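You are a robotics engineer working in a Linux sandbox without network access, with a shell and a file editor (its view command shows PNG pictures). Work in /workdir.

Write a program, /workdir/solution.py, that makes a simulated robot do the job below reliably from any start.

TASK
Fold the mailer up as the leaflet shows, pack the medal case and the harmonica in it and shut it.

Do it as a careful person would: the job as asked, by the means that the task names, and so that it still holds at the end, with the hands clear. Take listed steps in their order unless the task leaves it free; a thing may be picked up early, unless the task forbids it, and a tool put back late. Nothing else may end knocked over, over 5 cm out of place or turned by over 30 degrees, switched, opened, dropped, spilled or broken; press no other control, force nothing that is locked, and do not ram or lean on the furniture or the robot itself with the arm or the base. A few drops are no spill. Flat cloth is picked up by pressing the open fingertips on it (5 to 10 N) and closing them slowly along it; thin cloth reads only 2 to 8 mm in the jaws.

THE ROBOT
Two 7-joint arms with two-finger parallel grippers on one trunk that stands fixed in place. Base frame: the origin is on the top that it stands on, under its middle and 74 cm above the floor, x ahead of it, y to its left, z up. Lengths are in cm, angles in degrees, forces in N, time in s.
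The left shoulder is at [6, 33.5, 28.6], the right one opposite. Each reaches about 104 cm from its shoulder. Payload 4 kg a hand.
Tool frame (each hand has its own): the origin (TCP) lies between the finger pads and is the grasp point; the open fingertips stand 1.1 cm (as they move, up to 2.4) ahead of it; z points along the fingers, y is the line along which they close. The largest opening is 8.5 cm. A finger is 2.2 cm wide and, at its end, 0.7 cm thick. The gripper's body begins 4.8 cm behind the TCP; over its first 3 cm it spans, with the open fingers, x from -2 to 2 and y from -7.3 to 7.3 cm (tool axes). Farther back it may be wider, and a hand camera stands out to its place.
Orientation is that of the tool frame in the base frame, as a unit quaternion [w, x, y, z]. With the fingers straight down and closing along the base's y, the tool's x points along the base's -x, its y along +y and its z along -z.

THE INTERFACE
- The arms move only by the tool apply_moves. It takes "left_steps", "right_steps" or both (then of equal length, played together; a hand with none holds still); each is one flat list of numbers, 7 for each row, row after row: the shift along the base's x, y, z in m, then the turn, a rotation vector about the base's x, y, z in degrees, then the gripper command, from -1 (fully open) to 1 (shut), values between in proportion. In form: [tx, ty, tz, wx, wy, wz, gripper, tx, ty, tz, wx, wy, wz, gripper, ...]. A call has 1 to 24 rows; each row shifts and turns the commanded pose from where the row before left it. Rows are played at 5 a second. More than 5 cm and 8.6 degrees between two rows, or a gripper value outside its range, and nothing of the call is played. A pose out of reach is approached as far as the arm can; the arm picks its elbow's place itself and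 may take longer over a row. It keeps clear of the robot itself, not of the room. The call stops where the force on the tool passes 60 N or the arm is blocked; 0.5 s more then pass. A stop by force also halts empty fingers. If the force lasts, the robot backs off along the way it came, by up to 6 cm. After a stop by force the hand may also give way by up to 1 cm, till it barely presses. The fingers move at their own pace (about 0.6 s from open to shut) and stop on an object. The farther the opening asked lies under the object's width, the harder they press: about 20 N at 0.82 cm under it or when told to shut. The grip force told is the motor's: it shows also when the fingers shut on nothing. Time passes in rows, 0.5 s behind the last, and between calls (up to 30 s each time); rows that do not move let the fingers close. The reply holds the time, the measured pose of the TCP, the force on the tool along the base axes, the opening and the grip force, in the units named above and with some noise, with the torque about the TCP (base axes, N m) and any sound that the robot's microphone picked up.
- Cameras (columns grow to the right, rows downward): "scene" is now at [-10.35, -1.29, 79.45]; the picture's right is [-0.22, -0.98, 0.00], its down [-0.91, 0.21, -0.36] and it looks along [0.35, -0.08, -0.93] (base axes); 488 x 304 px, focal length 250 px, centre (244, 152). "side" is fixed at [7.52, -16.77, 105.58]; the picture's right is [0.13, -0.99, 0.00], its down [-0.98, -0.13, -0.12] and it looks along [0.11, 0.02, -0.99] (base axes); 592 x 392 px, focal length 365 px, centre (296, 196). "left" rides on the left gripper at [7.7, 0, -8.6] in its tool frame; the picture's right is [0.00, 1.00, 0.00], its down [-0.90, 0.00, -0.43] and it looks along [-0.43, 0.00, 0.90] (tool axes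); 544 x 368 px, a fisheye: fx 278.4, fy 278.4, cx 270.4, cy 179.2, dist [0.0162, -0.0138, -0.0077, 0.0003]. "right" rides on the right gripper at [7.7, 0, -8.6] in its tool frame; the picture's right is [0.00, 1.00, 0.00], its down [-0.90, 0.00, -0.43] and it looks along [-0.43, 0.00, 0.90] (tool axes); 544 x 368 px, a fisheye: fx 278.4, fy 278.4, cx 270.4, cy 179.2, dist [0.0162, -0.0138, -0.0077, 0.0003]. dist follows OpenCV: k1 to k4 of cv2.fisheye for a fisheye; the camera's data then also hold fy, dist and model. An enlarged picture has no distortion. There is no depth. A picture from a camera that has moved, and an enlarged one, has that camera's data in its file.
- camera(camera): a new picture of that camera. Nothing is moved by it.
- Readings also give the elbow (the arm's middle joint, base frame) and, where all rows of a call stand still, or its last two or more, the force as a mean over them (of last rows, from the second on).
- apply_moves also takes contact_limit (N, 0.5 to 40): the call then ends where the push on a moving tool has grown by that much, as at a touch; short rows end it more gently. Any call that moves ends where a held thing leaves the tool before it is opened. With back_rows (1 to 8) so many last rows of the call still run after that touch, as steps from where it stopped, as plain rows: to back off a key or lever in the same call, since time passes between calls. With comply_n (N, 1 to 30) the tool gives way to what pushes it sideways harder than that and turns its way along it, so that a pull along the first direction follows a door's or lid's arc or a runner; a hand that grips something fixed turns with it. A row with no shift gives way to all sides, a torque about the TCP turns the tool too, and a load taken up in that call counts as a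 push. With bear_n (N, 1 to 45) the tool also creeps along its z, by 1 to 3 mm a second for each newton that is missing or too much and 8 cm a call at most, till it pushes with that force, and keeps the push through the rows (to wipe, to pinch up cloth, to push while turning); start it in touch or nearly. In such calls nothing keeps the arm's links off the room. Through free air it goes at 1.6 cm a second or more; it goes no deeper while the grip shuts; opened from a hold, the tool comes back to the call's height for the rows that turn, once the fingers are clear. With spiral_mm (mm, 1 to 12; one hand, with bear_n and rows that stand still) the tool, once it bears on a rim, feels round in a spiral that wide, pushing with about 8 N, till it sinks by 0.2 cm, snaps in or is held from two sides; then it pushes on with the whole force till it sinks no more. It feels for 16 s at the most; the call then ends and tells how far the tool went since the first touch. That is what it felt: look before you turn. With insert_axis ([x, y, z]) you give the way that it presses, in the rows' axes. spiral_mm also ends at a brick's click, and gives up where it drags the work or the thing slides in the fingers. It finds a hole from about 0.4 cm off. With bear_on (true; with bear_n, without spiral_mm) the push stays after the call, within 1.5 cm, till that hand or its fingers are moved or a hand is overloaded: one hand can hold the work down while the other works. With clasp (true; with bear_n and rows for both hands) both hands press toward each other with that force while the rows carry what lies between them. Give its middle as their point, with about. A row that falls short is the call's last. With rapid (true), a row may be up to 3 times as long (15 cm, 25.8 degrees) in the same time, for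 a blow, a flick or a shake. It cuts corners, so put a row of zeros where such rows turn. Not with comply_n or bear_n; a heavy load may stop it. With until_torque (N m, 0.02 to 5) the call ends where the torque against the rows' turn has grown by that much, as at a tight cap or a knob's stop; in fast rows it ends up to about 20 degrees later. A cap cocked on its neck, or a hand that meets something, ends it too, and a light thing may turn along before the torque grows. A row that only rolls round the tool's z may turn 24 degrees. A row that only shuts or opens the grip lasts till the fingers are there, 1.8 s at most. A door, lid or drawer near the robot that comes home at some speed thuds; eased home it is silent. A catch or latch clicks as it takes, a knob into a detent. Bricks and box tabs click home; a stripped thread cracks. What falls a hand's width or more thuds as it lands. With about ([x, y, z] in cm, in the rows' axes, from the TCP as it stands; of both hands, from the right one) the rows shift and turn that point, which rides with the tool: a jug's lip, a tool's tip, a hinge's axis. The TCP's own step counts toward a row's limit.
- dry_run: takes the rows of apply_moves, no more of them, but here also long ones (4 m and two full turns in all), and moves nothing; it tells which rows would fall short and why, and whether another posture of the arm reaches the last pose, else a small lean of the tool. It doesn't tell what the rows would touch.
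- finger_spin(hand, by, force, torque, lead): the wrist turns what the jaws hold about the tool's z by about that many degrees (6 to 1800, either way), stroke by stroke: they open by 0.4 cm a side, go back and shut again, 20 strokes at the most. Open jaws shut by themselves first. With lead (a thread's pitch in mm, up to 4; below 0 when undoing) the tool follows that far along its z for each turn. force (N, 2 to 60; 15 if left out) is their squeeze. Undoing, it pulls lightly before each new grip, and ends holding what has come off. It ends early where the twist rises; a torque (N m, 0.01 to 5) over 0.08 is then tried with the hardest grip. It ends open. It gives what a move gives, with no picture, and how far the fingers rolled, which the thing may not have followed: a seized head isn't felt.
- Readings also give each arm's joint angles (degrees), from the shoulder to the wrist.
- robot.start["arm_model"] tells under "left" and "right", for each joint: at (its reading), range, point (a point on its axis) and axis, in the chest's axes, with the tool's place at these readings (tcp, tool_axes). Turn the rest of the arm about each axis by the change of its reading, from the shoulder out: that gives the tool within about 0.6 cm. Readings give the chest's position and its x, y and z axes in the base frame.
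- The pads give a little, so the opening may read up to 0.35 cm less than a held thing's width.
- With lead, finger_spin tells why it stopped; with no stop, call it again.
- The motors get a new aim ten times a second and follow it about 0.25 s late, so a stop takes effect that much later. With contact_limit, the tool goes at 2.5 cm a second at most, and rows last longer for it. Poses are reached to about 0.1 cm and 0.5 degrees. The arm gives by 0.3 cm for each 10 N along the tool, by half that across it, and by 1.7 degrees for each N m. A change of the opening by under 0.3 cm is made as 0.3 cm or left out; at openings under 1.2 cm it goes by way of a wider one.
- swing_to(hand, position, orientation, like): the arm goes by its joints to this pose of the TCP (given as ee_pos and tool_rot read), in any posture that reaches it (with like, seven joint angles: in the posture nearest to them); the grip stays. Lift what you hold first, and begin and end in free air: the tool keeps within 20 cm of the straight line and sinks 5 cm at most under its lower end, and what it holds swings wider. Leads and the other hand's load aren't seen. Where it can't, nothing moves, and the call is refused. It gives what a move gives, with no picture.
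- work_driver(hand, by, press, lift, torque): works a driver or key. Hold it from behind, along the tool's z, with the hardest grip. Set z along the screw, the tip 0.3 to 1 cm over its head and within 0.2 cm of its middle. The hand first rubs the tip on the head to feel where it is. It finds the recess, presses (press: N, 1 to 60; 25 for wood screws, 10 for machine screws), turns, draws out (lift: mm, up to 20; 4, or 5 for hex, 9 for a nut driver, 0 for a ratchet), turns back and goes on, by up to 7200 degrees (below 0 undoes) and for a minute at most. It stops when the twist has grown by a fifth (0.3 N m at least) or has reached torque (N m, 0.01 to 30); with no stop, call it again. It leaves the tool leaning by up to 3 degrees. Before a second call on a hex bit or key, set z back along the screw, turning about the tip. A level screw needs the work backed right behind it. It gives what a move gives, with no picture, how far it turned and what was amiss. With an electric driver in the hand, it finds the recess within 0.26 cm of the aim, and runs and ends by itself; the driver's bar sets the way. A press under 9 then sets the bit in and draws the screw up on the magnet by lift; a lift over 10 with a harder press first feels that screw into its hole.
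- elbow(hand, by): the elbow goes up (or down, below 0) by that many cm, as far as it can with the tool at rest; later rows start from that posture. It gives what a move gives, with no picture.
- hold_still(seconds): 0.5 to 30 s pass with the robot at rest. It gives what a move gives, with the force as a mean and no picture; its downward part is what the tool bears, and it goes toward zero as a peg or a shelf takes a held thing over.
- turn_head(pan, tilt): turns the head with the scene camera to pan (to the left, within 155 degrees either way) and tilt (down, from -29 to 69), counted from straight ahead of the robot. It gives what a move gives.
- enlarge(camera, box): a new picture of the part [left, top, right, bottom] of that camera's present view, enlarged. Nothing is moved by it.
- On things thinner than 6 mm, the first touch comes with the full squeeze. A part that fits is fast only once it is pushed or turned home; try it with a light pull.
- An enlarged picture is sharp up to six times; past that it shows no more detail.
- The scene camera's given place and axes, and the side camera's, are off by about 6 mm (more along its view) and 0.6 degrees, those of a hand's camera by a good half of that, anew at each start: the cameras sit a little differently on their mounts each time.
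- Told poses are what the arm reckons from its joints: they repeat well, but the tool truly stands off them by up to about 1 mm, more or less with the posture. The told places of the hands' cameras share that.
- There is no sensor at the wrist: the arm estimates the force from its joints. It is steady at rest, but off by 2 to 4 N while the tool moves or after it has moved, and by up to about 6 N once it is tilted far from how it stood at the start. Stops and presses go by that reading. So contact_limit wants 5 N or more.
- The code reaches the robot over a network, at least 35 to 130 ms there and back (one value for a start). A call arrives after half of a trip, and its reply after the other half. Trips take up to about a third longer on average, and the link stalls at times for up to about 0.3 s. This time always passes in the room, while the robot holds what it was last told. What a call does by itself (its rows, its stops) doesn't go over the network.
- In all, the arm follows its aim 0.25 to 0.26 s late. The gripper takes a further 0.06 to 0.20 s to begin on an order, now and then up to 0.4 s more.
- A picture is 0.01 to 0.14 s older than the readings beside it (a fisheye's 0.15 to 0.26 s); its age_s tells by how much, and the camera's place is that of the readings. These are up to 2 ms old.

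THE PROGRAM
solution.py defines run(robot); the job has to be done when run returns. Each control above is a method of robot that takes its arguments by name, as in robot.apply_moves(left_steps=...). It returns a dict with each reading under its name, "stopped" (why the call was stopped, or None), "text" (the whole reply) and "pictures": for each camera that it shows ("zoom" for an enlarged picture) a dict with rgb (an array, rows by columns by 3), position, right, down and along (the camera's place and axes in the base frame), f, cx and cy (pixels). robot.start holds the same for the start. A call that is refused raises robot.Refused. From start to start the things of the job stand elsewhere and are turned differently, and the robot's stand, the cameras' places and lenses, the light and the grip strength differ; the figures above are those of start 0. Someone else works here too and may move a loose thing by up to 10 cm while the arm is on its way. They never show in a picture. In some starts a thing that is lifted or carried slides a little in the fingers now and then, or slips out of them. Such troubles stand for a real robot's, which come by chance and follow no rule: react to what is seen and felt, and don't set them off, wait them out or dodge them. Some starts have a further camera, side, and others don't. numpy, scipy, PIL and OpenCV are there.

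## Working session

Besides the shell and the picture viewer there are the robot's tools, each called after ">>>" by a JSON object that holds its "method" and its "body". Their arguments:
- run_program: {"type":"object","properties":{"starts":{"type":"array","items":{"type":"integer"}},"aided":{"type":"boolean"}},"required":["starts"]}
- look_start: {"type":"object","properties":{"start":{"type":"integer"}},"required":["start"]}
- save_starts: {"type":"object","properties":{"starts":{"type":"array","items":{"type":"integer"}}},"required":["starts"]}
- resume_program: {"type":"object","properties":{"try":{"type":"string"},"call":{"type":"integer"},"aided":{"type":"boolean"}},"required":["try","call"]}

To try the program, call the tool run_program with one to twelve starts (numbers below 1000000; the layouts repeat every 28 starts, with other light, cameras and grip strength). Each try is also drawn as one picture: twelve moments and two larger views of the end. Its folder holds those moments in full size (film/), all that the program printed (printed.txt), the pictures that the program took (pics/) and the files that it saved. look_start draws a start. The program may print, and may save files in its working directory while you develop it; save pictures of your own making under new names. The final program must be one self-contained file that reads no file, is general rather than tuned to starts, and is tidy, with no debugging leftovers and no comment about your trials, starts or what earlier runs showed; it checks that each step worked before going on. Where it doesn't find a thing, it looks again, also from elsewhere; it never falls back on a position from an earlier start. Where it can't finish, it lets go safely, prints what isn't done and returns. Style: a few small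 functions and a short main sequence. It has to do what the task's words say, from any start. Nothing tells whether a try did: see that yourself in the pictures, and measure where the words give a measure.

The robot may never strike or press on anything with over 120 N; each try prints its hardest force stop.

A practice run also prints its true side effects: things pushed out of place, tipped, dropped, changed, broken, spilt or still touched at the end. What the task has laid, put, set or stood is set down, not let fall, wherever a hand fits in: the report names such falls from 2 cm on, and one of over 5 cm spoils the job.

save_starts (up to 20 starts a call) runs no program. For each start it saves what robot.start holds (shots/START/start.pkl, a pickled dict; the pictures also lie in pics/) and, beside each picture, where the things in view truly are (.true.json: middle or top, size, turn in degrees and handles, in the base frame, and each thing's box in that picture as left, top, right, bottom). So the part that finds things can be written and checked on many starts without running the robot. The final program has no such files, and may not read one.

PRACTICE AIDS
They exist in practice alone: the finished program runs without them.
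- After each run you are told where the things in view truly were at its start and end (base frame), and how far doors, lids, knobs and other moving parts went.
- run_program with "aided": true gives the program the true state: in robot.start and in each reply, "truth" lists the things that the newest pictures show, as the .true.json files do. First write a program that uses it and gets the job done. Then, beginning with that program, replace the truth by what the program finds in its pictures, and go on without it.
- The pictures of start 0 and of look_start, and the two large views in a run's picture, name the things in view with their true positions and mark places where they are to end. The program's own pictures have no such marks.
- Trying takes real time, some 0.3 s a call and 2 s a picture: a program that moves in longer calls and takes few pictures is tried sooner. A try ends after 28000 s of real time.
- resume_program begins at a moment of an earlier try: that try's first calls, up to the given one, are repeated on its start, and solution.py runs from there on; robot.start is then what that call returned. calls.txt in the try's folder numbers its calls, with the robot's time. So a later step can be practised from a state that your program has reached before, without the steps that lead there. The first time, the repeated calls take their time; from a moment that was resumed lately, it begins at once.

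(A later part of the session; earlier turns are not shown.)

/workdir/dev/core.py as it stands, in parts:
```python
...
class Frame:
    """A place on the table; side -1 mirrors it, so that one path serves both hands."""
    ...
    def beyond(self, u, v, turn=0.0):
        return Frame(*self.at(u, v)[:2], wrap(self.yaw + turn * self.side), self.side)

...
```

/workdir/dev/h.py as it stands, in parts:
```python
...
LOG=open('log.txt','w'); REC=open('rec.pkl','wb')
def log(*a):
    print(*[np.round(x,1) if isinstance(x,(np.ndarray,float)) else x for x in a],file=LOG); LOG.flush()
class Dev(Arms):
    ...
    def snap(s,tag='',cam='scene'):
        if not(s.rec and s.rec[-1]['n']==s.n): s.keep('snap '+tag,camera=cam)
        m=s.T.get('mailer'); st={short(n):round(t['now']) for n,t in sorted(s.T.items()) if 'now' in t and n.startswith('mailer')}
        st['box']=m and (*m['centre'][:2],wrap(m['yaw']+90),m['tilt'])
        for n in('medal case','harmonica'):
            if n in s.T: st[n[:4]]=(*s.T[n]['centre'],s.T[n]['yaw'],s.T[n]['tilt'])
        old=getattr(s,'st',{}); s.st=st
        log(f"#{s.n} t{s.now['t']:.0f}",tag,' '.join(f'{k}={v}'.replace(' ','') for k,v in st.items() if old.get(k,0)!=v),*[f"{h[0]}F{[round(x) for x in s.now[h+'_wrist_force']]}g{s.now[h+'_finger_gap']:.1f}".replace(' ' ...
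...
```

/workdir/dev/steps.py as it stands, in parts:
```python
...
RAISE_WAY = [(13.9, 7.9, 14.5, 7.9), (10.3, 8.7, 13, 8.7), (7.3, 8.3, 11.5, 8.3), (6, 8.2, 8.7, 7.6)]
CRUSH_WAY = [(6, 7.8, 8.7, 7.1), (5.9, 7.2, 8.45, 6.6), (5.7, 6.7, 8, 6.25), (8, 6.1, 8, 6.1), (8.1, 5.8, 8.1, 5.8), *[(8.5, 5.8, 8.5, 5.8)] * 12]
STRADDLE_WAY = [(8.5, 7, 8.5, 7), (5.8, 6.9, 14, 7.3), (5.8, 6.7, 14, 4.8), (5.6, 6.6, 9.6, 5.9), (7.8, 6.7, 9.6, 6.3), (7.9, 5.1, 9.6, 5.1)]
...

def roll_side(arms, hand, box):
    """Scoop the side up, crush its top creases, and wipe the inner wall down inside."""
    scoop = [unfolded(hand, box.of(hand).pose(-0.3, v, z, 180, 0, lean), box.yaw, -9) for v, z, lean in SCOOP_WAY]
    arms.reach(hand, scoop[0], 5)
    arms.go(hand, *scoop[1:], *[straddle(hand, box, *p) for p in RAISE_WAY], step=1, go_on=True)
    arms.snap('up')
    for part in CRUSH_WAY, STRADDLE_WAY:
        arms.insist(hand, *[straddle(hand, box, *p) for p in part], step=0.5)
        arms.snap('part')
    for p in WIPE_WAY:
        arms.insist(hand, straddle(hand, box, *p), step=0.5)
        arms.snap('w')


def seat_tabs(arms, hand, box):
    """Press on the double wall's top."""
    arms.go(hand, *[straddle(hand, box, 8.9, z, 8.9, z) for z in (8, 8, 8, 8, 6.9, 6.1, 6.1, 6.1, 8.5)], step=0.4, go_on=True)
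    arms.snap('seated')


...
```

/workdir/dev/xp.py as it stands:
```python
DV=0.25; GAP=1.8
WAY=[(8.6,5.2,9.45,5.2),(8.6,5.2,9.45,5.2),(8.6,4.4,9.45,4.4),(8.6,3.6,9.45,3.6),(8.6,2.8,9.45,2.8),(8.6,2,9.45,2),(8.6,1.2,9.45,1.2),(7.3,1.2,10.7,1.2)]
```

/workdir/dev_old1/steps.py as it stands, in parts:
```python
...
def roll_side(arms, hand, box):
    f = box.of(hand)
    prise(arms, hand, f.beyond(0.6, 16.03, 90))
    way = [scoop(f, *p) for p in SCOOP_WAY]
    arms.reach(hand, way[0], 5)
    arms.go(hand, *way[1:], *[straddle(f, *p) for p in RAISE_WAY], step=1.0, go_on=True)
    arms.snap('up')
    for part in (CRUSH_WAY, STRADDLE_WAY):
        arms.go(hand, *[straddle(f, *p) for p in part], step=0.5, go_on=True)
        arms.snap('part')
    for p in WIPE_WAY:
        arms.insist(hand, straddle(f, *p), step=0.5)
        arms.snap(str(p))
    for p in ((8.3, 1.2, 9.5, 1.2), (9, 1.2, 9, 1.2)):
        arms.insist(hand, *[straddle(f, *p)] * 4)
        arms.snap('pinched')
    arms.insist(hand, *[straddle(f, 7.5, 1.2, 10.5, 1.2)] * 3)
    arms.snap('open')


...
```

>>> {"method": "run_program", "body": {"starts": [19], "aided": true}}

```text
start 19: the program crashed; ended at 382 s after 206 calls; force stops 0; side effects: kb box is still touched; kb box right inner is still touched; kb box left side is still touched; picture: runs/075_start19/film.png
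truly, at the start (base frame, cm): mailer middle [20.2, -0.4, 0.2], turned 63.0 degrees; medal case middle [16.4, -39.7, 1.0], turned -122.0 degrees; mailer inside top [19.9, -0.2, 0.3], turned 63.0 degrees; harmonica middle [28.0, 41.8, 1.0], turned 156.0 degrees; mailer right front ear middle [33.2, 5.8, 0.2], turned to -0.0 degrees (shut 90.0, open 0.0); mailer right inner wall middle [29.1, 16.8, 0.2], turned to 0.0 degrees (shut 90.0, open 0.0); mailer right wall top middle [27.5, 13.8, 0.2], turned to 0.0 degrees (shut 90.0, open 0.0); mailer right outer wall middle [25.9, 10.7, 0.2], turned to -0.0 degrees (shut 90.0, open 0.0); mailer front wall middle [28.0, -4.4, 0.2], turned to 0.0 degrees (shut 90.0, open 0.0); mailer right back ear middle [17.8, 13.8, 0.2], turned to 0.0 degrees (shut 90.0, open 0.0); fan vane middle [-1.5, -78.7, 3.0], turned -90.0 degrees; fan vane middle [-1.5, -66.3, 3.0], turned 90.0 degrees; mailer back wall middle [12.4, 3.6, 0.2], turned to -0.0 degrees (shut 90.0, open 0.0); mailer right lid wing middle [9.5, 16.9, 0.2], turned to 0.0 degrees (shut 90.0, open 0.0)
truly, at the end (base frame, cm): mailer middle [22.8, 3.6, 0.2], turned -75.0 degrees; medal case middle [23.8, -38.3, 1.0], turned 60.0 degrees; mailer inside top [23.2, 3.7, 0.3], turned -75.0 degrees; harmonica middle [28.0, 41.8, 1.0], turned 156.0 degrees; mailer left outer wall middle [19.5, 15.6, 0.1], turned to -0.1 degrees (shut 90.0, open 0.0); mailer right inner wall middle [25.6, -6.5, 7.2], turned to 45.5 degrees (shut 90.0, open 0.0); mailer left front ear middle [13.8, 13.0, 3.1], turned to -9.2 degrees (shut 90.0, open 0.0); mailer right lid wing middle [30.9, -5.1, 12.0], turned to 0.0 degrees (shut 90.0, open 0.0); mailer left wall top middle [18.6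, 19.0, 0.1], turned to 0.8 degrees (shut 90.0, open 0.0); mailer right wall top middle [26.3, -9.2, 5.3], turned to 55.2 degrees (shut 90.0, open 0.0); mailer right front ear middle [22.0, -6.0, 3.3], turned to 89.3 degrees (shut 90.0, open 0.0); mailer right back ear middle [28.4, -4.2, 3.3], turned to 89.3 degrees (shut 90.0, open 0.0); mailer right outer wall middle [25.8, -7.4, 2.6], turned to 50.3 degrees (shut 90.0, open 0.0); mailer left back ear middle [25.8, 16.3, 3.1], turned to -9.5 degrees (shut 90.0, open 0.0); mailer left inner wall middle [17.7, 22.3, 0.2], turned to -0.0 degrees (shut 90.0, open 0.0); mailer front wall middle [17.2, 2.1, 3.3], turned to 86.6 degrees (shut 90.0, open 0.0)
truly, parts that move: mailer right front ear turns from 90 (shut) to 0 (open) degrees: -0 at the start, -22.4 to 159 on the way, 89.3 at the end; mailer right inner wall turns from 90 (shut) to 0 (open) degrees: 0 at the start, 0 to 75.1 on the way, 45.5 at the end; mailer right wall top turns from 90 (shut) to 0 (open) degrees: 0 at the start, -2.2 to 92.7 on the way, 55.2 at the end; mailer right outer wall turns from 90 (shut) to 0 (open) degrees: -0 at the start, -0.1 to 90.4 on the way, 50.3 at the end; mailer front wall turns from 90 (shut) to 0 (open) degrees: 0 at the start, 0 to 146.1 on the way, 86.6 at the end; mailer right back ear turns from 90 (shut) to 0 (open) degrees: 0 at the start, -22.8 to 155.7 on the way, 89.3 at the end; mailer back wall turns from 90 (shut) to 0 (open) degrees: -0 at the start, -0 to 146 on the way, 87.2 at the end; mailer right lid wing turns from 90 (shut) to 0 (open) degrees: 0 at the start, 0 to 0 on the way, 0 at the end
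Traceback (most recent call last):
  File "solution.py", line 809, in run
    box = build_side(arms, eye, "right", box)
  File "solution.py", line 783, in build_side
    if 'click' not in arms.heard: return 1/0
                                         ~^~
ZeroDivisionError: division by zero
```

```bash
cd /workdir; dev/lg | tail -n +9; dev/chk
```

```text
#80 t131 held  rF[-3,0,40]g7.4
#87 t156 fw over FW=146 LFE=-22 RFE=-22 RIW=1 RWT=-1 box=(22.9,3.6,15.0,0) lF[-3,-1,9]g4.0
#89 t160 fw FW=87 LFE=-9 RFE=-9
#94 t169 front 
#102 t198 bw over BW=146 FW=86 LBE=-23 D=9 RBE=-23 TF=1 box=(22.8,3.6,15.0,0) lF[-4,1,14]g0.0
#105 t205 bw BW=88 LBE=-10 D=12 RBE=-10
#116 t220 walls 
#123 t232 before ear BW=86 LWT=1 box=(22.8,3.5,15.0,0) lF[1,2,38]g8.6
#129 t246 ear155 BW=76 RBE=156 rF[0,-4,1]g0.0
#134 t262 ear BW=88 D=8 RBE=92
#139 t271 before ear 
#145 t284 ear155 BW=87 FW=76 RFE=159 box=(22.9,3.5,15.0,0)
#150 t300 ear FW=87 RFE=94 box=(22.8,3.5,15.0,0)
#155 t308 ears 
#162 t323 p1 RIW=42 RWT=5 box=(22.8,3.6,15.0,0) rF[4,-15,14]g4.2
#165 t329 p3 RIW=50 ROW=6 RWT=13
#167 t331 p4 RIW=22 ROW=1 RWT=1
#172 t339 prised D=9
#178 t353 up RIW=62 ROW=90 RWT=12
#180 t358 part RBE=88 RFE=88 RIW=57 ROW=78 RWT=62 rF[-3,9,14]g0.0
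#182 t363 part RBE=89 RFE=89 RIW=56 ROW=89 RWT=93 rF[2,1,3]g1.7
#184 t365 w RIW=71 RWT=92 rF[1,5,3]g1.3
#186 t366 w  rF[2,6,2]g1.3
#188 t367 w  rF[0,0,33]g1.3
#190 t368 w  rF[-1,-1,44]g1.5
#192 t369 w  rF[-1,0,54]g1.7
#194 t370 w  rF[-1,2,57]g2.0
#196 t371 w RIW=72 rF[-1,2,56]g2.1
#198 t373 w RIW=75 RWT=89 rF[-3,3,4]g3.5
#200 t374 w  rF[-3,3,4]g3.5
#202 t374 w  rF[-3,3,4]g3.5
#204 t378 w RBE=88 RFE=88 RIW=47 ROW=57 RWT=58
#206 t382 seated RBE=89 RFE=89 RIW=46 ROW=50 RWT=55
NO CLICK
54 r raise_walls>lift_front_wall>reach>glide {'finger/front': 0.1}
70 r _walls>let_go_of_front_wall>rest>reach>glide {'link/POST': -0.4}
71 r _walls>let_go_of_front_wall>rest>reach>glide {'link/POST': -0.1}
84 l raise_walls>crease_front_wall>reach>glide {'link/POST': -0.2, 'finger/front': -0.1}
121 l _run_code>hold_floor>enter {'base/tuck': -0.1, 'block/lid': -0.1, 'block/tuck': -0.1, 'block/left wing': -0.1, 'base/lid': 0.2, 'base/left wing': 0.5}
168 r build_side>rest>reach>glide {'finger/right inner': 0.8}
176 r build_side>roll_side>reach>glide {'finger/right inner': 0.9}
```

```bash
cd /workdir; python - <<'E'
s=open('dev/steps.py').read()
a=s.index('CRUSH_WAY ='); b=s.index('def roll_side')
s=s[:a]+'''CRUSH_WAY = [(6, 7.8, 8.7, 7.1), (5.9, 7.2, 8.45, 6.6), *[(5.7, 6.7, 8.15, 6.25)] * 3]
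STRADDLE_WAY = [(5.8, 6.75, 8.35, 7.15), (5.8, 6.7, 13, 7.3), (5.8, 6.7, 13, 5.4), (5.6, 6.6, 9.6, 5.9), (7.9, 6.7, 9.6, 6.3), (7.9, 5.1, 9.6, 5.1)]
WIPE_WAY = [(7.4, 3.5, 9.6, 3.5), (6.9, 0.9, 9.7, 0.9), (8.1, 0.9, 9.6, 0.9), *[(8.62, 0.9, 9.38, 0.9)] * 2, (8.62, 0.5, 9.38, 0.5), *[(7.3, 0.8, 10.7, 0.8)] * 2, (7.3, 8, 10.7, 8)]


'''+s[b:]
s=s.replace("        arms.snap('w')\n","        arms.snap(str(p))\n")
open('dev/steps.py','w').write(s)
E
cat > dev/x.py <<'E'

def run(robot):
    arms=Dev(robot); arms.quiet=True; arms.snap(); LOG.truncate(0); LOG.seek(0)
    box=Frame(22.8,3.6,15).beyond(0,-DV); log('DV',DV)
    roll_side(arms,'right',box); log(arms.heard.count('click'),'clicks')
    seat_tabs(arms,'right',box); log(arms.heard.count('click'),'clicks')
E
echo "DV=-0.3" > dev/xp.py; dev/mk items steps xp x
```

```text
(no output)
```

>>> {"method": "resume_program", "body": {"try": "075_start19", "call": 172, "aided": true}}

```text
start 19: the program ran to its end; ended at 378 s after 31 calls; force stops 0; side effects: kb box is still touched; kb box left side is still touched; picture: runs/076_start19/film.png
truly, at the start (base frame, cm): mailer middle [20.2, -0.4, 0.2], turned 63.0 degrees; medal case middle [16.4, -39.7, 1.0], turned -122.0 degrees; mailer inside top [19.9, -0.2, 0.3], turned 63.0 degrees; harmonica middle [28.0, 41.8, 1.0], turned 156.0 degrees; mailer right front ear middle [33.2, 5.8, 0.2], turned to -0.0 degrees (shut 90.0, open 0.0); mailer right inner wall middle [29.1, 16.8, 0.2], turned to 0.0 degrees (shut 90.0, open 0.0); mailer right wall top middle [27.5, 13.8, 0.2], turned to 0.0 degrees (shut 90.0, open 0.0); mailer right outer wall middle [25.9, 10.7, 0.2], turned to -0.0 degrees (shut 90.0, open 0.0); mailer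 front wall middle [28.0, -4.4, 0.2], turned to 0.0 degrees (shut 90.0, open 0.0); mailer right back ear middle [17.8, 13.8, 0.2], turned to 0.0 degrees (shut 90.0, open 0.0); fan vane middle [-1.5, -78.7, 3.0], turned -90.0 degrees; fan vane middle [-1.5, -66.3, 3.0], turned 90.0 degrees; mailer back wall middle [12.4, 3.6, 0.2], turned to -0.0 degrees (shut 90.0, open 0.0); mailer right lid wing middle [9.5, 16.9, 0.2], turned to 0.0 degrees (shut 90.0, open 0.0)
truly, at the end (base frame, cm): mailer middle [22.8, 3.6, 0.2], turned -75.0 degrees; medal case middle [23.8, -38.3, 1.0], turned 60.0 degrees; mailer inside top [23.2, 3.7, 0.3], turned -75.0 degrees; harmonica middle [28.0, 41.8, 1.0], turned 156.0 degrees; mailer left outer wall middle [19.5, 15.7, 0.1], turned to -0.1 degrees (shut 90.0, open 0.0); mailer right wall top middle [25.2, -5.1, 6.5], turned to 85.0 degrees (shut 90.0, open 0.0); mailer left front ear middle [13.8, 13.0, 3.2], turned to -9.2 degrees (shut 90.0, open 0.0); mailer right lid wing middle [30.6, -5.2, 11.9], turned to 0.0 degrees (shut 90.0, open 0.0); mailer left wall top middle [18.6, 19.0, 0.1], turned to 0.8 degrees (shut 90.0, open 0.0); mailer right inner wall middle [25.1, -4.7, 3.4], turned to 94.3 degrees (shut 90.0, open 0.0); mailer right outer wall middle [25.2, -5.4, 3.3], turned to 89.6 degrees (shut 90.0, open 0.0); mailer right front ear middle [22.0, -5.9, 3.3], turned to 89.5 degrees (shut 90.0, open 0.0); mailer right back ear middle [28.3, -4.2, 3.3], turned to 89.5 degrees (shut 90.0, open 0.0); mailer left back ear middle [25.7, 16.3, 3.2], turned to -9.5 degrees (shut 90.0, open 0.0); mailer left inner wall middle [17.7, 22.3, 0.2], turned to -0.0 degrees (shut 90.0, open 0.0); mailer front wall middle [17.2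, 2.1, 3.3], turned to 88.0 degrees (shut 90.0, open 0.0)
truly, parts that move: mailer right front ear turns from 90 (shut) to 0 (open) degrees: -0 at the start, -22.4 to 159 on the way, 89.5 at the end; mailer right inner wall turns from 90 (shut) to 0 (open) degrees: 0 at the start, 0 to 109.4 on the way, 94.3 at the end; mailer right wall top turns from 90 (shut) to 0 (open) degrees: 0 at the start, -2.2 to 98.3 on the way, 85 at the end; mailer right outer wall turns from 90 (shut) to 0 (open) degrees: -0 at the start, -0.1 to 90.5 on the way, 89.6 at the end; mailer front wall turns from 90 (shut) to 0 (open) degrees: 0 at the start, 0 to 146.1 on the way, 88 at the end; mailer right back ear turns from 90 (shut) to 0 (open) degrees: 0 at the start, -22.8 to 155.7 on the way, 89.5 at the end; mailer back wall turns from 90 (shut) to 0 (open) degrees: -0 at the start, -0 to 146 on the way, 87 at the end; mailer right lid wing turns from 90 (shut) to 0 (open) degrees: 0 at the start, 0 to 0 on the way, 0 at the end
```

```bash
cd /workdir; dev/lg; echo "DV=0.35" > dev/xp.py; dev/mk items steps xp x
```

```text
DV -0.3
#7 t353 up RIW=62 ROW=90 RWT=13
#9 t355 part RBE=94 RIW=47 RWT=70 rF[1,1,9]g2.5
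#11 t360 part RBE=93 RIW=54 RWT=88 rF[1,0,6]g1.8
#13 t361 (7.4, 3.5, 9.6, 3.5) RBE=92 RFE=92 RIW=56 RWT=98 rF[0,1,6]g2.2
#15 t364 (6.9, 0.9, 9.7, 0.9) RBE=89 RFE=89 RIW=63 ROW=89 rF[1,3,2]g2.9
#17 t365 (8.1, 0.9, 9.6, 0.9) RIW=96 RWT=75 rF[3,4,4]g1.8
#19 t366 (8.62, 0.9, 9.38, 0.9) RBE=90 RFE=90 RIW=109 ROW=90 RWT=71 rF[0,3,5]g0.9
#21 t367 (8.62, 0.9, 9.38, 0.9)  rF[0,3,4]g0.9
#23 t367 (8.62, 0.5, 9.38, 0.5) RIW=104 RWT=76 rF[-1,0,16]g0.9
#25 t369 (7.3, 0.8, 10.7, 0.8) RIW=102 RWT=78
#27 t370 (7.3, 0.8, 10.7, 0.8) RIW=101
#29 t373 (7.3, 8, 10.7, 8) 
0 clicks
#30 t=378 r[24.7, -4.9, 8.6] F[1, 1, 1] g0.0 j37,23,-33,129,38,32,96 sw14 e19,-24,68 heard: click, click
#31 t378 seated FW=88 RIW=94 RWT=85
2 clicks
```

>>> {"method": "resume_program", "body": {"try": "075_start19", "call": 172, "aided": true}}

```text
start 19: the program ran to its end; ended at 378 s after 31 calls; force stops 0; side effects: kb box is still touched; kb box left side is still touched; picture: runs/077_start19/film.png
truly, at the start (base frame, cm): mailer middle [20.2, -0.4, 0.2], turned 63.0 degrees; medal case middle [16.4, -39.7, 1.0], turned -122.0 degrees; mailer inside top [19.9, -0.2, 0.3], turned 63.0 degrees; harmonica middle [28.0, 41.8, 1.0], turned 156.0 degrees; mailer right front ear middle [33.2, 5.8, 0.2], turned to -0.0 degrees (shut 90.0, open 0.0); mailer right inner wall middle [29.1, 16.8, 0.2], turned to 0.0 degrees (shut 90.0, open 0.0); mailer right wall top middle [27.5, 13.8, 0.2], turned to 0.0 degrees (shut 90.0, open 0.0); mailer right outer wall middle [25.9, 10.7, 0.2], turned to -0.0 degrees (shut 90.0, open 0.0); mailer front wall middle [28.0, -4.4, 0.2], turned to 0.0 degrees (shut 90.0, open 0.0); mailer right back ear middle [17.8, 13.8, 0.2], turned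 to 0.0 degrees (shut 90.0, open 0.0); fan vane middle [-1.5, -78.7, 3.0], turned -90.0 degrees; fan vane middle [-1.5, -66.3, 3.0], turned 90.0 degrees; mailer back wall middle [12.4, 3.6, 0.2], turned to -0.0 degrees (shut 90.0, open 0.0); mailer right lid wing middle [9.5, 16.9, 0.2], turned to 0.0 degrees (shut 90.0, open 0.0)
truly, at the end (base frame, cm): mailer middle [22.8, 3.6, 0.2], turned -75.0 degrees; medal case middle [23.8, -38.3, 1.0], turned 60.0 degrees; mailer inside top [23.2, 3.7, 0.3], turned -75.0 degrees; harmonica middle [28.0, 41.8, 1.0], turned 156.0 degrees; mailer left outer wall middle [19.5, 15.6, 0.1], turned to -0.1 degrees (shut 90.0, open 0.0); mailer left front ear middle [13.8, 13.0, 3.1], turned to -9.2 degrees (shut 90.0, open 0.0); mailer right inner wall middle [25.9, -7.9, 6.6], turned to 74.9 degrees (shut 90.0, open 0.0); mailer right lid wing middle [30.8, -5.2, 12.0], turned to 0.0 degrees (shut 90.0, open 0.0); mailer left wall top middle [18.6, 19.0, 0.1], turned to 0.8 degrees (shut 90.0, open 0.0); mailer right wall top middle [26.5, -10.2, 4.6], turned to 29.6 degrees (shut 90.0, open 0.0); mailer right front ear middle [21.9, -6.1, 3.3], turned to 88.3 degrees (shut 90.0, open 0.0); mailer right back ear middle [28.4, -4.3, 3.3], turned to 88.3 degrees (shut 90.0, open 0.0); mailer left back ear middle [25.8, 16.3, 3.1], turned to -9.5 degrees (shut 90.0, open 0.0); mailer right outer wall middle [25.8, -7.8, 2.2], turned to 40.2 degrees (shut 90.0, open 0.0); mailer left inner wall middle [17.7, 22.3, 0.2], turned to -0.0 degrees (shut 90.0, open 0.0); mailer front wall middle [17.2, 2.0, 3.3], turned to 86.7 degrees (shut 90.0, open 0.0)
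truly, parts that move: mailer right front ear turns from 90 (shut) to 0 (open) degrees: -0 at the start, -0 to 104.4 on the way, 88.3 at the end; mailer right inner wall turns from 90 (shut) to 0 (open) degrees: 0 at the start, 0 to 135.6 on the way, 74.9 at the end; mailer right wall top turns from 90 (shut) to 0 (open) degrees: 0 at the start, 0 to 59.6 on the way, 29.6 at the end; mailer right outer wall turns from 90 (shut) to 0 (open) degrees: -0 at the start, -0 to 90.9 on the way, 40.2 at the end; mailer front wall turns from 90 (shut) to 0 (open) degrees: 0 at the start, 0 to 87 on the way, 86.7 at the end; mailer right back ear turns from 90 (shut) to 0 (open) degrees: 0 at the start, 0 to 105.4 on the way, 88.3 at the end; mailer back wall turns from 90 (shut) to 0 (open) degrees: -0 at the start, -0 to 87.2 on the way, 87.2 at the end; mailer right lid wing turns from 90 (shut) to 0 (open) degrees: 0 at the start, 0 to 0 on the way, 0 at the end
```

```bash
cd /workdir; dev/lg
```

```text
DV 0.4
#7 t353 up RIW=62 ROW=90 RWT=10 rF[2,0,3]g2.8
#9 t355 part RBE=105 RFE=104 RIW=69 ROW=91 RWT=23 rF[4,-7,16]g2.6
#11 t361 part RBE=89 RFE=89 RIW=125 ROW=88 RWT=19 rF[1,3,7]g1.8
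#13 t362 (7.4, 3.5, 9.6, 3.5) RBE=90 RFE=90 RIW=136 ROW=90 RWT=22 rF[0,5,6]g2.3
#15 t364 (6.9, 0.9, 9.7, 0.9) RIW=131 RWT=34 rF[1,5,6]g2.6
#17 t365 (8.1, 0.9, 9.6, 0.9) RIW=127 RWT=46 rF[2,11,-2]g1.5
#19 t366 (8.62, 0.9, 9.38, 0.9) RIW=122 RWT=57 rF[-1,12,0]g1.0
#21 t367 (8.62, 0.9, 9.38, 0.9) RIW=121 RWT=59 rF[-1,12,0]g0.9
#23 t368 (8.62, 0.5, 9.38, 0.5) RIW=120 RWT=60 rF[-1,11,7]g0.9
#25 t369 (7.3, 0.8, 10.7, 0.8) RWT=52
#27 t370 (7.3, 0.8, 10.7, 0.8) 
#29 t374 (7.3, 8, 10.7, 8) RBE=88 RFE=88 RIW=75 ROW=51 RWT=30
0 clicks
#31 t378 seated ROW=40
0 clicks
```

```bash
cd /workdir && ls && ls dev && cat dev/core.py
```

```text
dev
dev_old1
pics
runs
shots
solution.py
start0
v
cam.py
chk
core.py
e1.py
e10.py
e11.py
e2.py
e3.py
e4.py
e5.py
e6.py
e7.py
e8.py
e9.py
eye0.py
geo.py
h.py
items.py
kin.py
lg
lid.py
main.py
mk
model.py
mont
ortho.py
steps.py
t.py
x.py
xlib.py
xp.py
y.py
import itertools

import numpy as np
from scipy.spatial.transform import Rotation

SIDE = {"left": 1, "right": -1}
OTHER = {"left": "right", "right": "left"}
UP = np.array([0.0, 0.0, 1.0])
OPEN, OVER_LID = 8.5, 26
HALF_U, HALF_V, WALL, LID, LONG, CARD = 5.65, 9.33, 6.27, 10.96, 22.9, 0.3


class Trouble(Exception):
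    pass


def vec(*a):
    return np.array(a, float)


def spin(deg):
    return Rotation.from_euler("z", deg, degrees=True).as_matrix()


def polar(r, deg):
    return r * np.cos(np.radians(deg)), r * np.sin(np.radians(deg))


def wrap(deg):
    return (deg + 180) % 360 - 180


def azimuth(way):
    return np.degrees(np.arctan2(way[1], way[0]))


def aim(camera, lean_x=0.0, lean_y=0.0):
    """Fingers down, the camera toward that azimuth, the wrist leaning toward x and y."""
    lean = Rotation.from_rotvec([-lean_y, lean_x, 0], degrees=True).as_matrix()
    return lean @ spin(camera) @ np.diag([1.0, -1.0, -1.0])


def tips_ahead(gap):
    return 2.4 - 5.715 * (1 - np.sqrt(1 - ((max(gap, 0) / 2 - 0.62) / 5.715) ** 2))


def shoulder(hand):
    return vec(6, 33.5 * SIDE[hand], 28.6)


def bearing(hand, tip):
    return azimuth(tip - shoulder(hand))


def roll(hand, pose):
    """The camera's azimuth, counted from straight away from the shoulder; the wrist's range ends near 180."""
    tip, rot, _ = pose
    return wrap(azimuth((rot[0, 0] - rot[1, 1], rot[1, 0] + rot[0, 1])) - bearing(hand, tip))


def stretch(hand, tip, rot):
    return np.linalg.norm(tip - 33.0 * rot[:, 2] - shoulder(hand))


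def easy(hand, tip, rot):
    """Whether the elbow need neither fold too tightly nor pass over the shoulder."""
    return stretch(hand, tip, rot) > 26.5 and stretch(hand, tip - 42 * UP, rot) > 37


def unfolded(hand, pose, yaw=0.0, least=0):
    """The pose, tipped toward that azimuth just so far that the arm takes it easily."""
    tip, rot, gap = pose
    axis = np.cross(spin(yaw)[:, 0], rot[:, 2])
    for deg in range(least, 40):
        tipped = Rotation.from_rotvec(deg * axis / np.linalg.norm(axis), degrees=True).as_matrix() @ rot
        if easy(hand, tip, tipped):
            break
    return tip + UP * 1.1 * abs(tipped[2, 0]), tipped, gap


def raised(pose, by):
    return pose[0] + by * UP, *pose[1:]


def between(a, b, share):
    turn = Rotation.from_matrix(b[1] @ a[1].T).as_rotvec()
    return a[0] + share * (b[0] - a[0]), Rotation.from_rotvec(share * turn).as_matrix() @ a[1], a[2] + share * (b[2] - a[2])


class Frame:
    """A place on the table; side -1 mirrors it, so that one path serves both hands."""

    def __init__(self, x, y, yaw, side=1):
        self.x, self.y, self.yaw, self.side = x, y, yaw, side

    def of(self, hand):
        return Frame(self.x, self.y, self.yaw, SIDE[hand])

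    def at(self, u, v, z=0.0):
        return vec(self.x, self.y, 0) + spin(self.yaw) @ vec(u, v * self.side, z)

    def beyond(self, u, v, turn=0.0):
        return Frame(*self.at(u, v)[:2], wrap(self.yaw + turn * self.side), self.side)

    def pose(self, u, v, z, camera, lean_u=0.0, lean_v=0.0, gap=0.0):
        return self.at(u, v, z), spin(self.yaw) @ aim(camera * self.side, lean_u, lean_v * self.side), gap


def aside(hand):
    return Frame(0, 0, 0).of(hand).pose(14, 68, 22, -20)


class Arms:
    """Moves the hands along lists of poses: (middle of the fingertips, orientation, opening)."""

    def __init__(self, robot):
        self.robot, self.now = robot, robot.start
        self.gap = {h: robot.start[h + "_finger_gap"] for h in SIDE}
        self.sent = {}
        self.heard = ""

    def call(self, name, **args):
        reply = getattr(self.robot, name)(**args)
        if "left_ee_pos" in reply:
            self.now = reply
        self.heard += reply["text"]
        return reply

    def tcp(self, hand):
        w, x, y, z = self.now[hand + "_tool_rot"]
        return vec(*self.now[hand + "_ee_pos"]), Rotation.from_quat([x, y, z, w]).as_matrix()

    def pose(self, hand, shift=(0, 0, 0), gap=None):
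        place, rot = self.tcp(hand)
        gap = self.gap[hand] if gap is None else gap
        return place + tips_ahead(gap) * rot[:, 2] + shift, rot, gap

    def rows(self, paths, step, turn, go_on):
        last = {h: self.sent[h] if go_on and h in self.sent else self.tcp(h) for h in paths}
        gaps, rows = dict(self.gap), {h: [] for h in paths}
        for poses in zip(*paths.values()):
            legs = {}
            for hand, (tip, rot, gap) in zip(paths, poses):
                place = tip - tips_ahead(gap) * rot[:, 2]
                legs[hand] = (place - last[hand][0], Rotation.from_matrix(rot @ last[hand][1].T).as_rotvec(degrees=True), gap)
                last[hand] = place, rot
            n = int(max(max(np.linalg.norm(d) / step, np.linalg.norm(w) / turn) for d, w, _ in legs.values())) + 1
            for hand, (d, w, gap) in legs.items():
                grips = np.clip(1 - 2 * np.linspace(gaps[hand], gap, n + 1)[1:] / OPEN, -1, 1)
                rows[hand] += [[*d / n / 100, *w / n, g] for g in grips]
                gaps[hand] = gap
        return rows, last

    def move(self, paths, step=3.5, turn=8.0, go_on=False, **options):
        """True if the whole way was gone."""
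        rows, last = self.rows(paths, step, turn, go_on)
        self.sent = {}
        for first in range(0, len(next(iter(rows.values()))), 24):
            part = {h: r[first:first + 24] for h, r in rows.items()}
            reply = self.call("apply_moves", **{h + "_steps": np.ravel(r).tolist() for h, r in part.items()}, **options)
            self.gap.update({h: OPEN * (1 - r[-1][6]) / 2 for h, r in part.items()})
            if reply["stopped"] or "out of reach" in reply["text"]:
                return False
        if "bear_n" not in options:
            self.sent = last
        return True

    def go(self, hand, *poses, **options):
        return self.move({hand: poses}, **options)

    def insist(self, hand, *poses, go_on=True, **options):
        """Go on where card that slides between the pads is taken for a lost thing."""
        for _ in range(5):
            done = self.go(hand, *poses, go_on=go_on, **options)
            if "left the tool" not in str(self.now["stopped"]):
                break
        return done

    def wait(self, seconds):
        self.call("hold_still", seconds=seconds)

    def press(self, hand, force):
        self.go(hand, *[self.pose(hand)] * 6, bear_n=force, bear_on=True)

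    def glide(self, hand, *corners, exact=True):
        """Through free air, in short legs, each tipped away from the shoulder where it must be."""
        way = []
        for p, q in zip((self.pose(hand), *corners), corners):
            count = int(max(np.linalg.norm(q[0] - p[0]) / 4, np.degrees(Rotation.from_matrix(q[1] @ p[1].T).magnitude()) / 7.5)) + 1
            way += [between(p, q, (i + 1) / count) for i in range(count)]
        way = [p if easy(hand, *p[:2]) else unfolded(hand, p, bearing(hand, p[0])) for p in way]
        return self.go(hand, *way[:-1], corners[-1] if exact else way[-1], step=4.8, turn=8.5)

    def reach(self, hand, pose, height):
        """Up to that height, across (round the arm's base and the post), and down to the pose."""
        first, last = ((np.append(p[0][:2], max(height, p[0][2])), p[1], p[2]) for p in (self.pose(hand), pose))
        a, b = first[0], last[0]
        bends = [(x, y) for x, y, gate in ((31, 38 * SIDE[hand], 0), (23, 0, 8)) if min(a[1], b[1]) + gate < y < max(a[1], b[1]) - gate]
        bends = sorted(bends, key=lambda p: abs(p[1] - a[1])) or [(a + b)[:2] / 2]
        self.glide(hand, first, exact=False)
        for i, bend in enumerate(bends):
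            share = (i + 1) / (len(bends) + 1)
            tip = vec(*bend, height if len(bends) > 1 else min(a[2], b[2]))
            self.glide(hand, (tip, aim(bearing(hand, tip) + (1 - share) * roll(hand, first) + share * roll(hand, last)), pose[2]), exact=False)
            self.call("elbow", hand=hand, by=40)
        return self.glide(hand, last, pose)

    def swing(self, hand, pose, posture):
        x, y, z, w = Rotation.from_matrix(pose[1]).as_quat()
        place = pose[0] - tips_ahead(self.gap[hand]) * pose[1][:, 2]
        self.call("swing_to", hand=hand, position=place.tolist(), orientation=[w, x, y, z], like=posture)
        self.sent = {}

    def lift(self, hand, by=1.5):
        self.insist(hand, self.pose(hand, by * UP), go_on=False)

    def rest(self, hand, height=12):
        self.reach(hand, (*aside(hand)[:2], self.gap[hand]), height)

    def hold(self, hand, pose, height, force=30):
        self.reach(hand, raised(pose, 0.5), height)
        self.press(hand, force)
```

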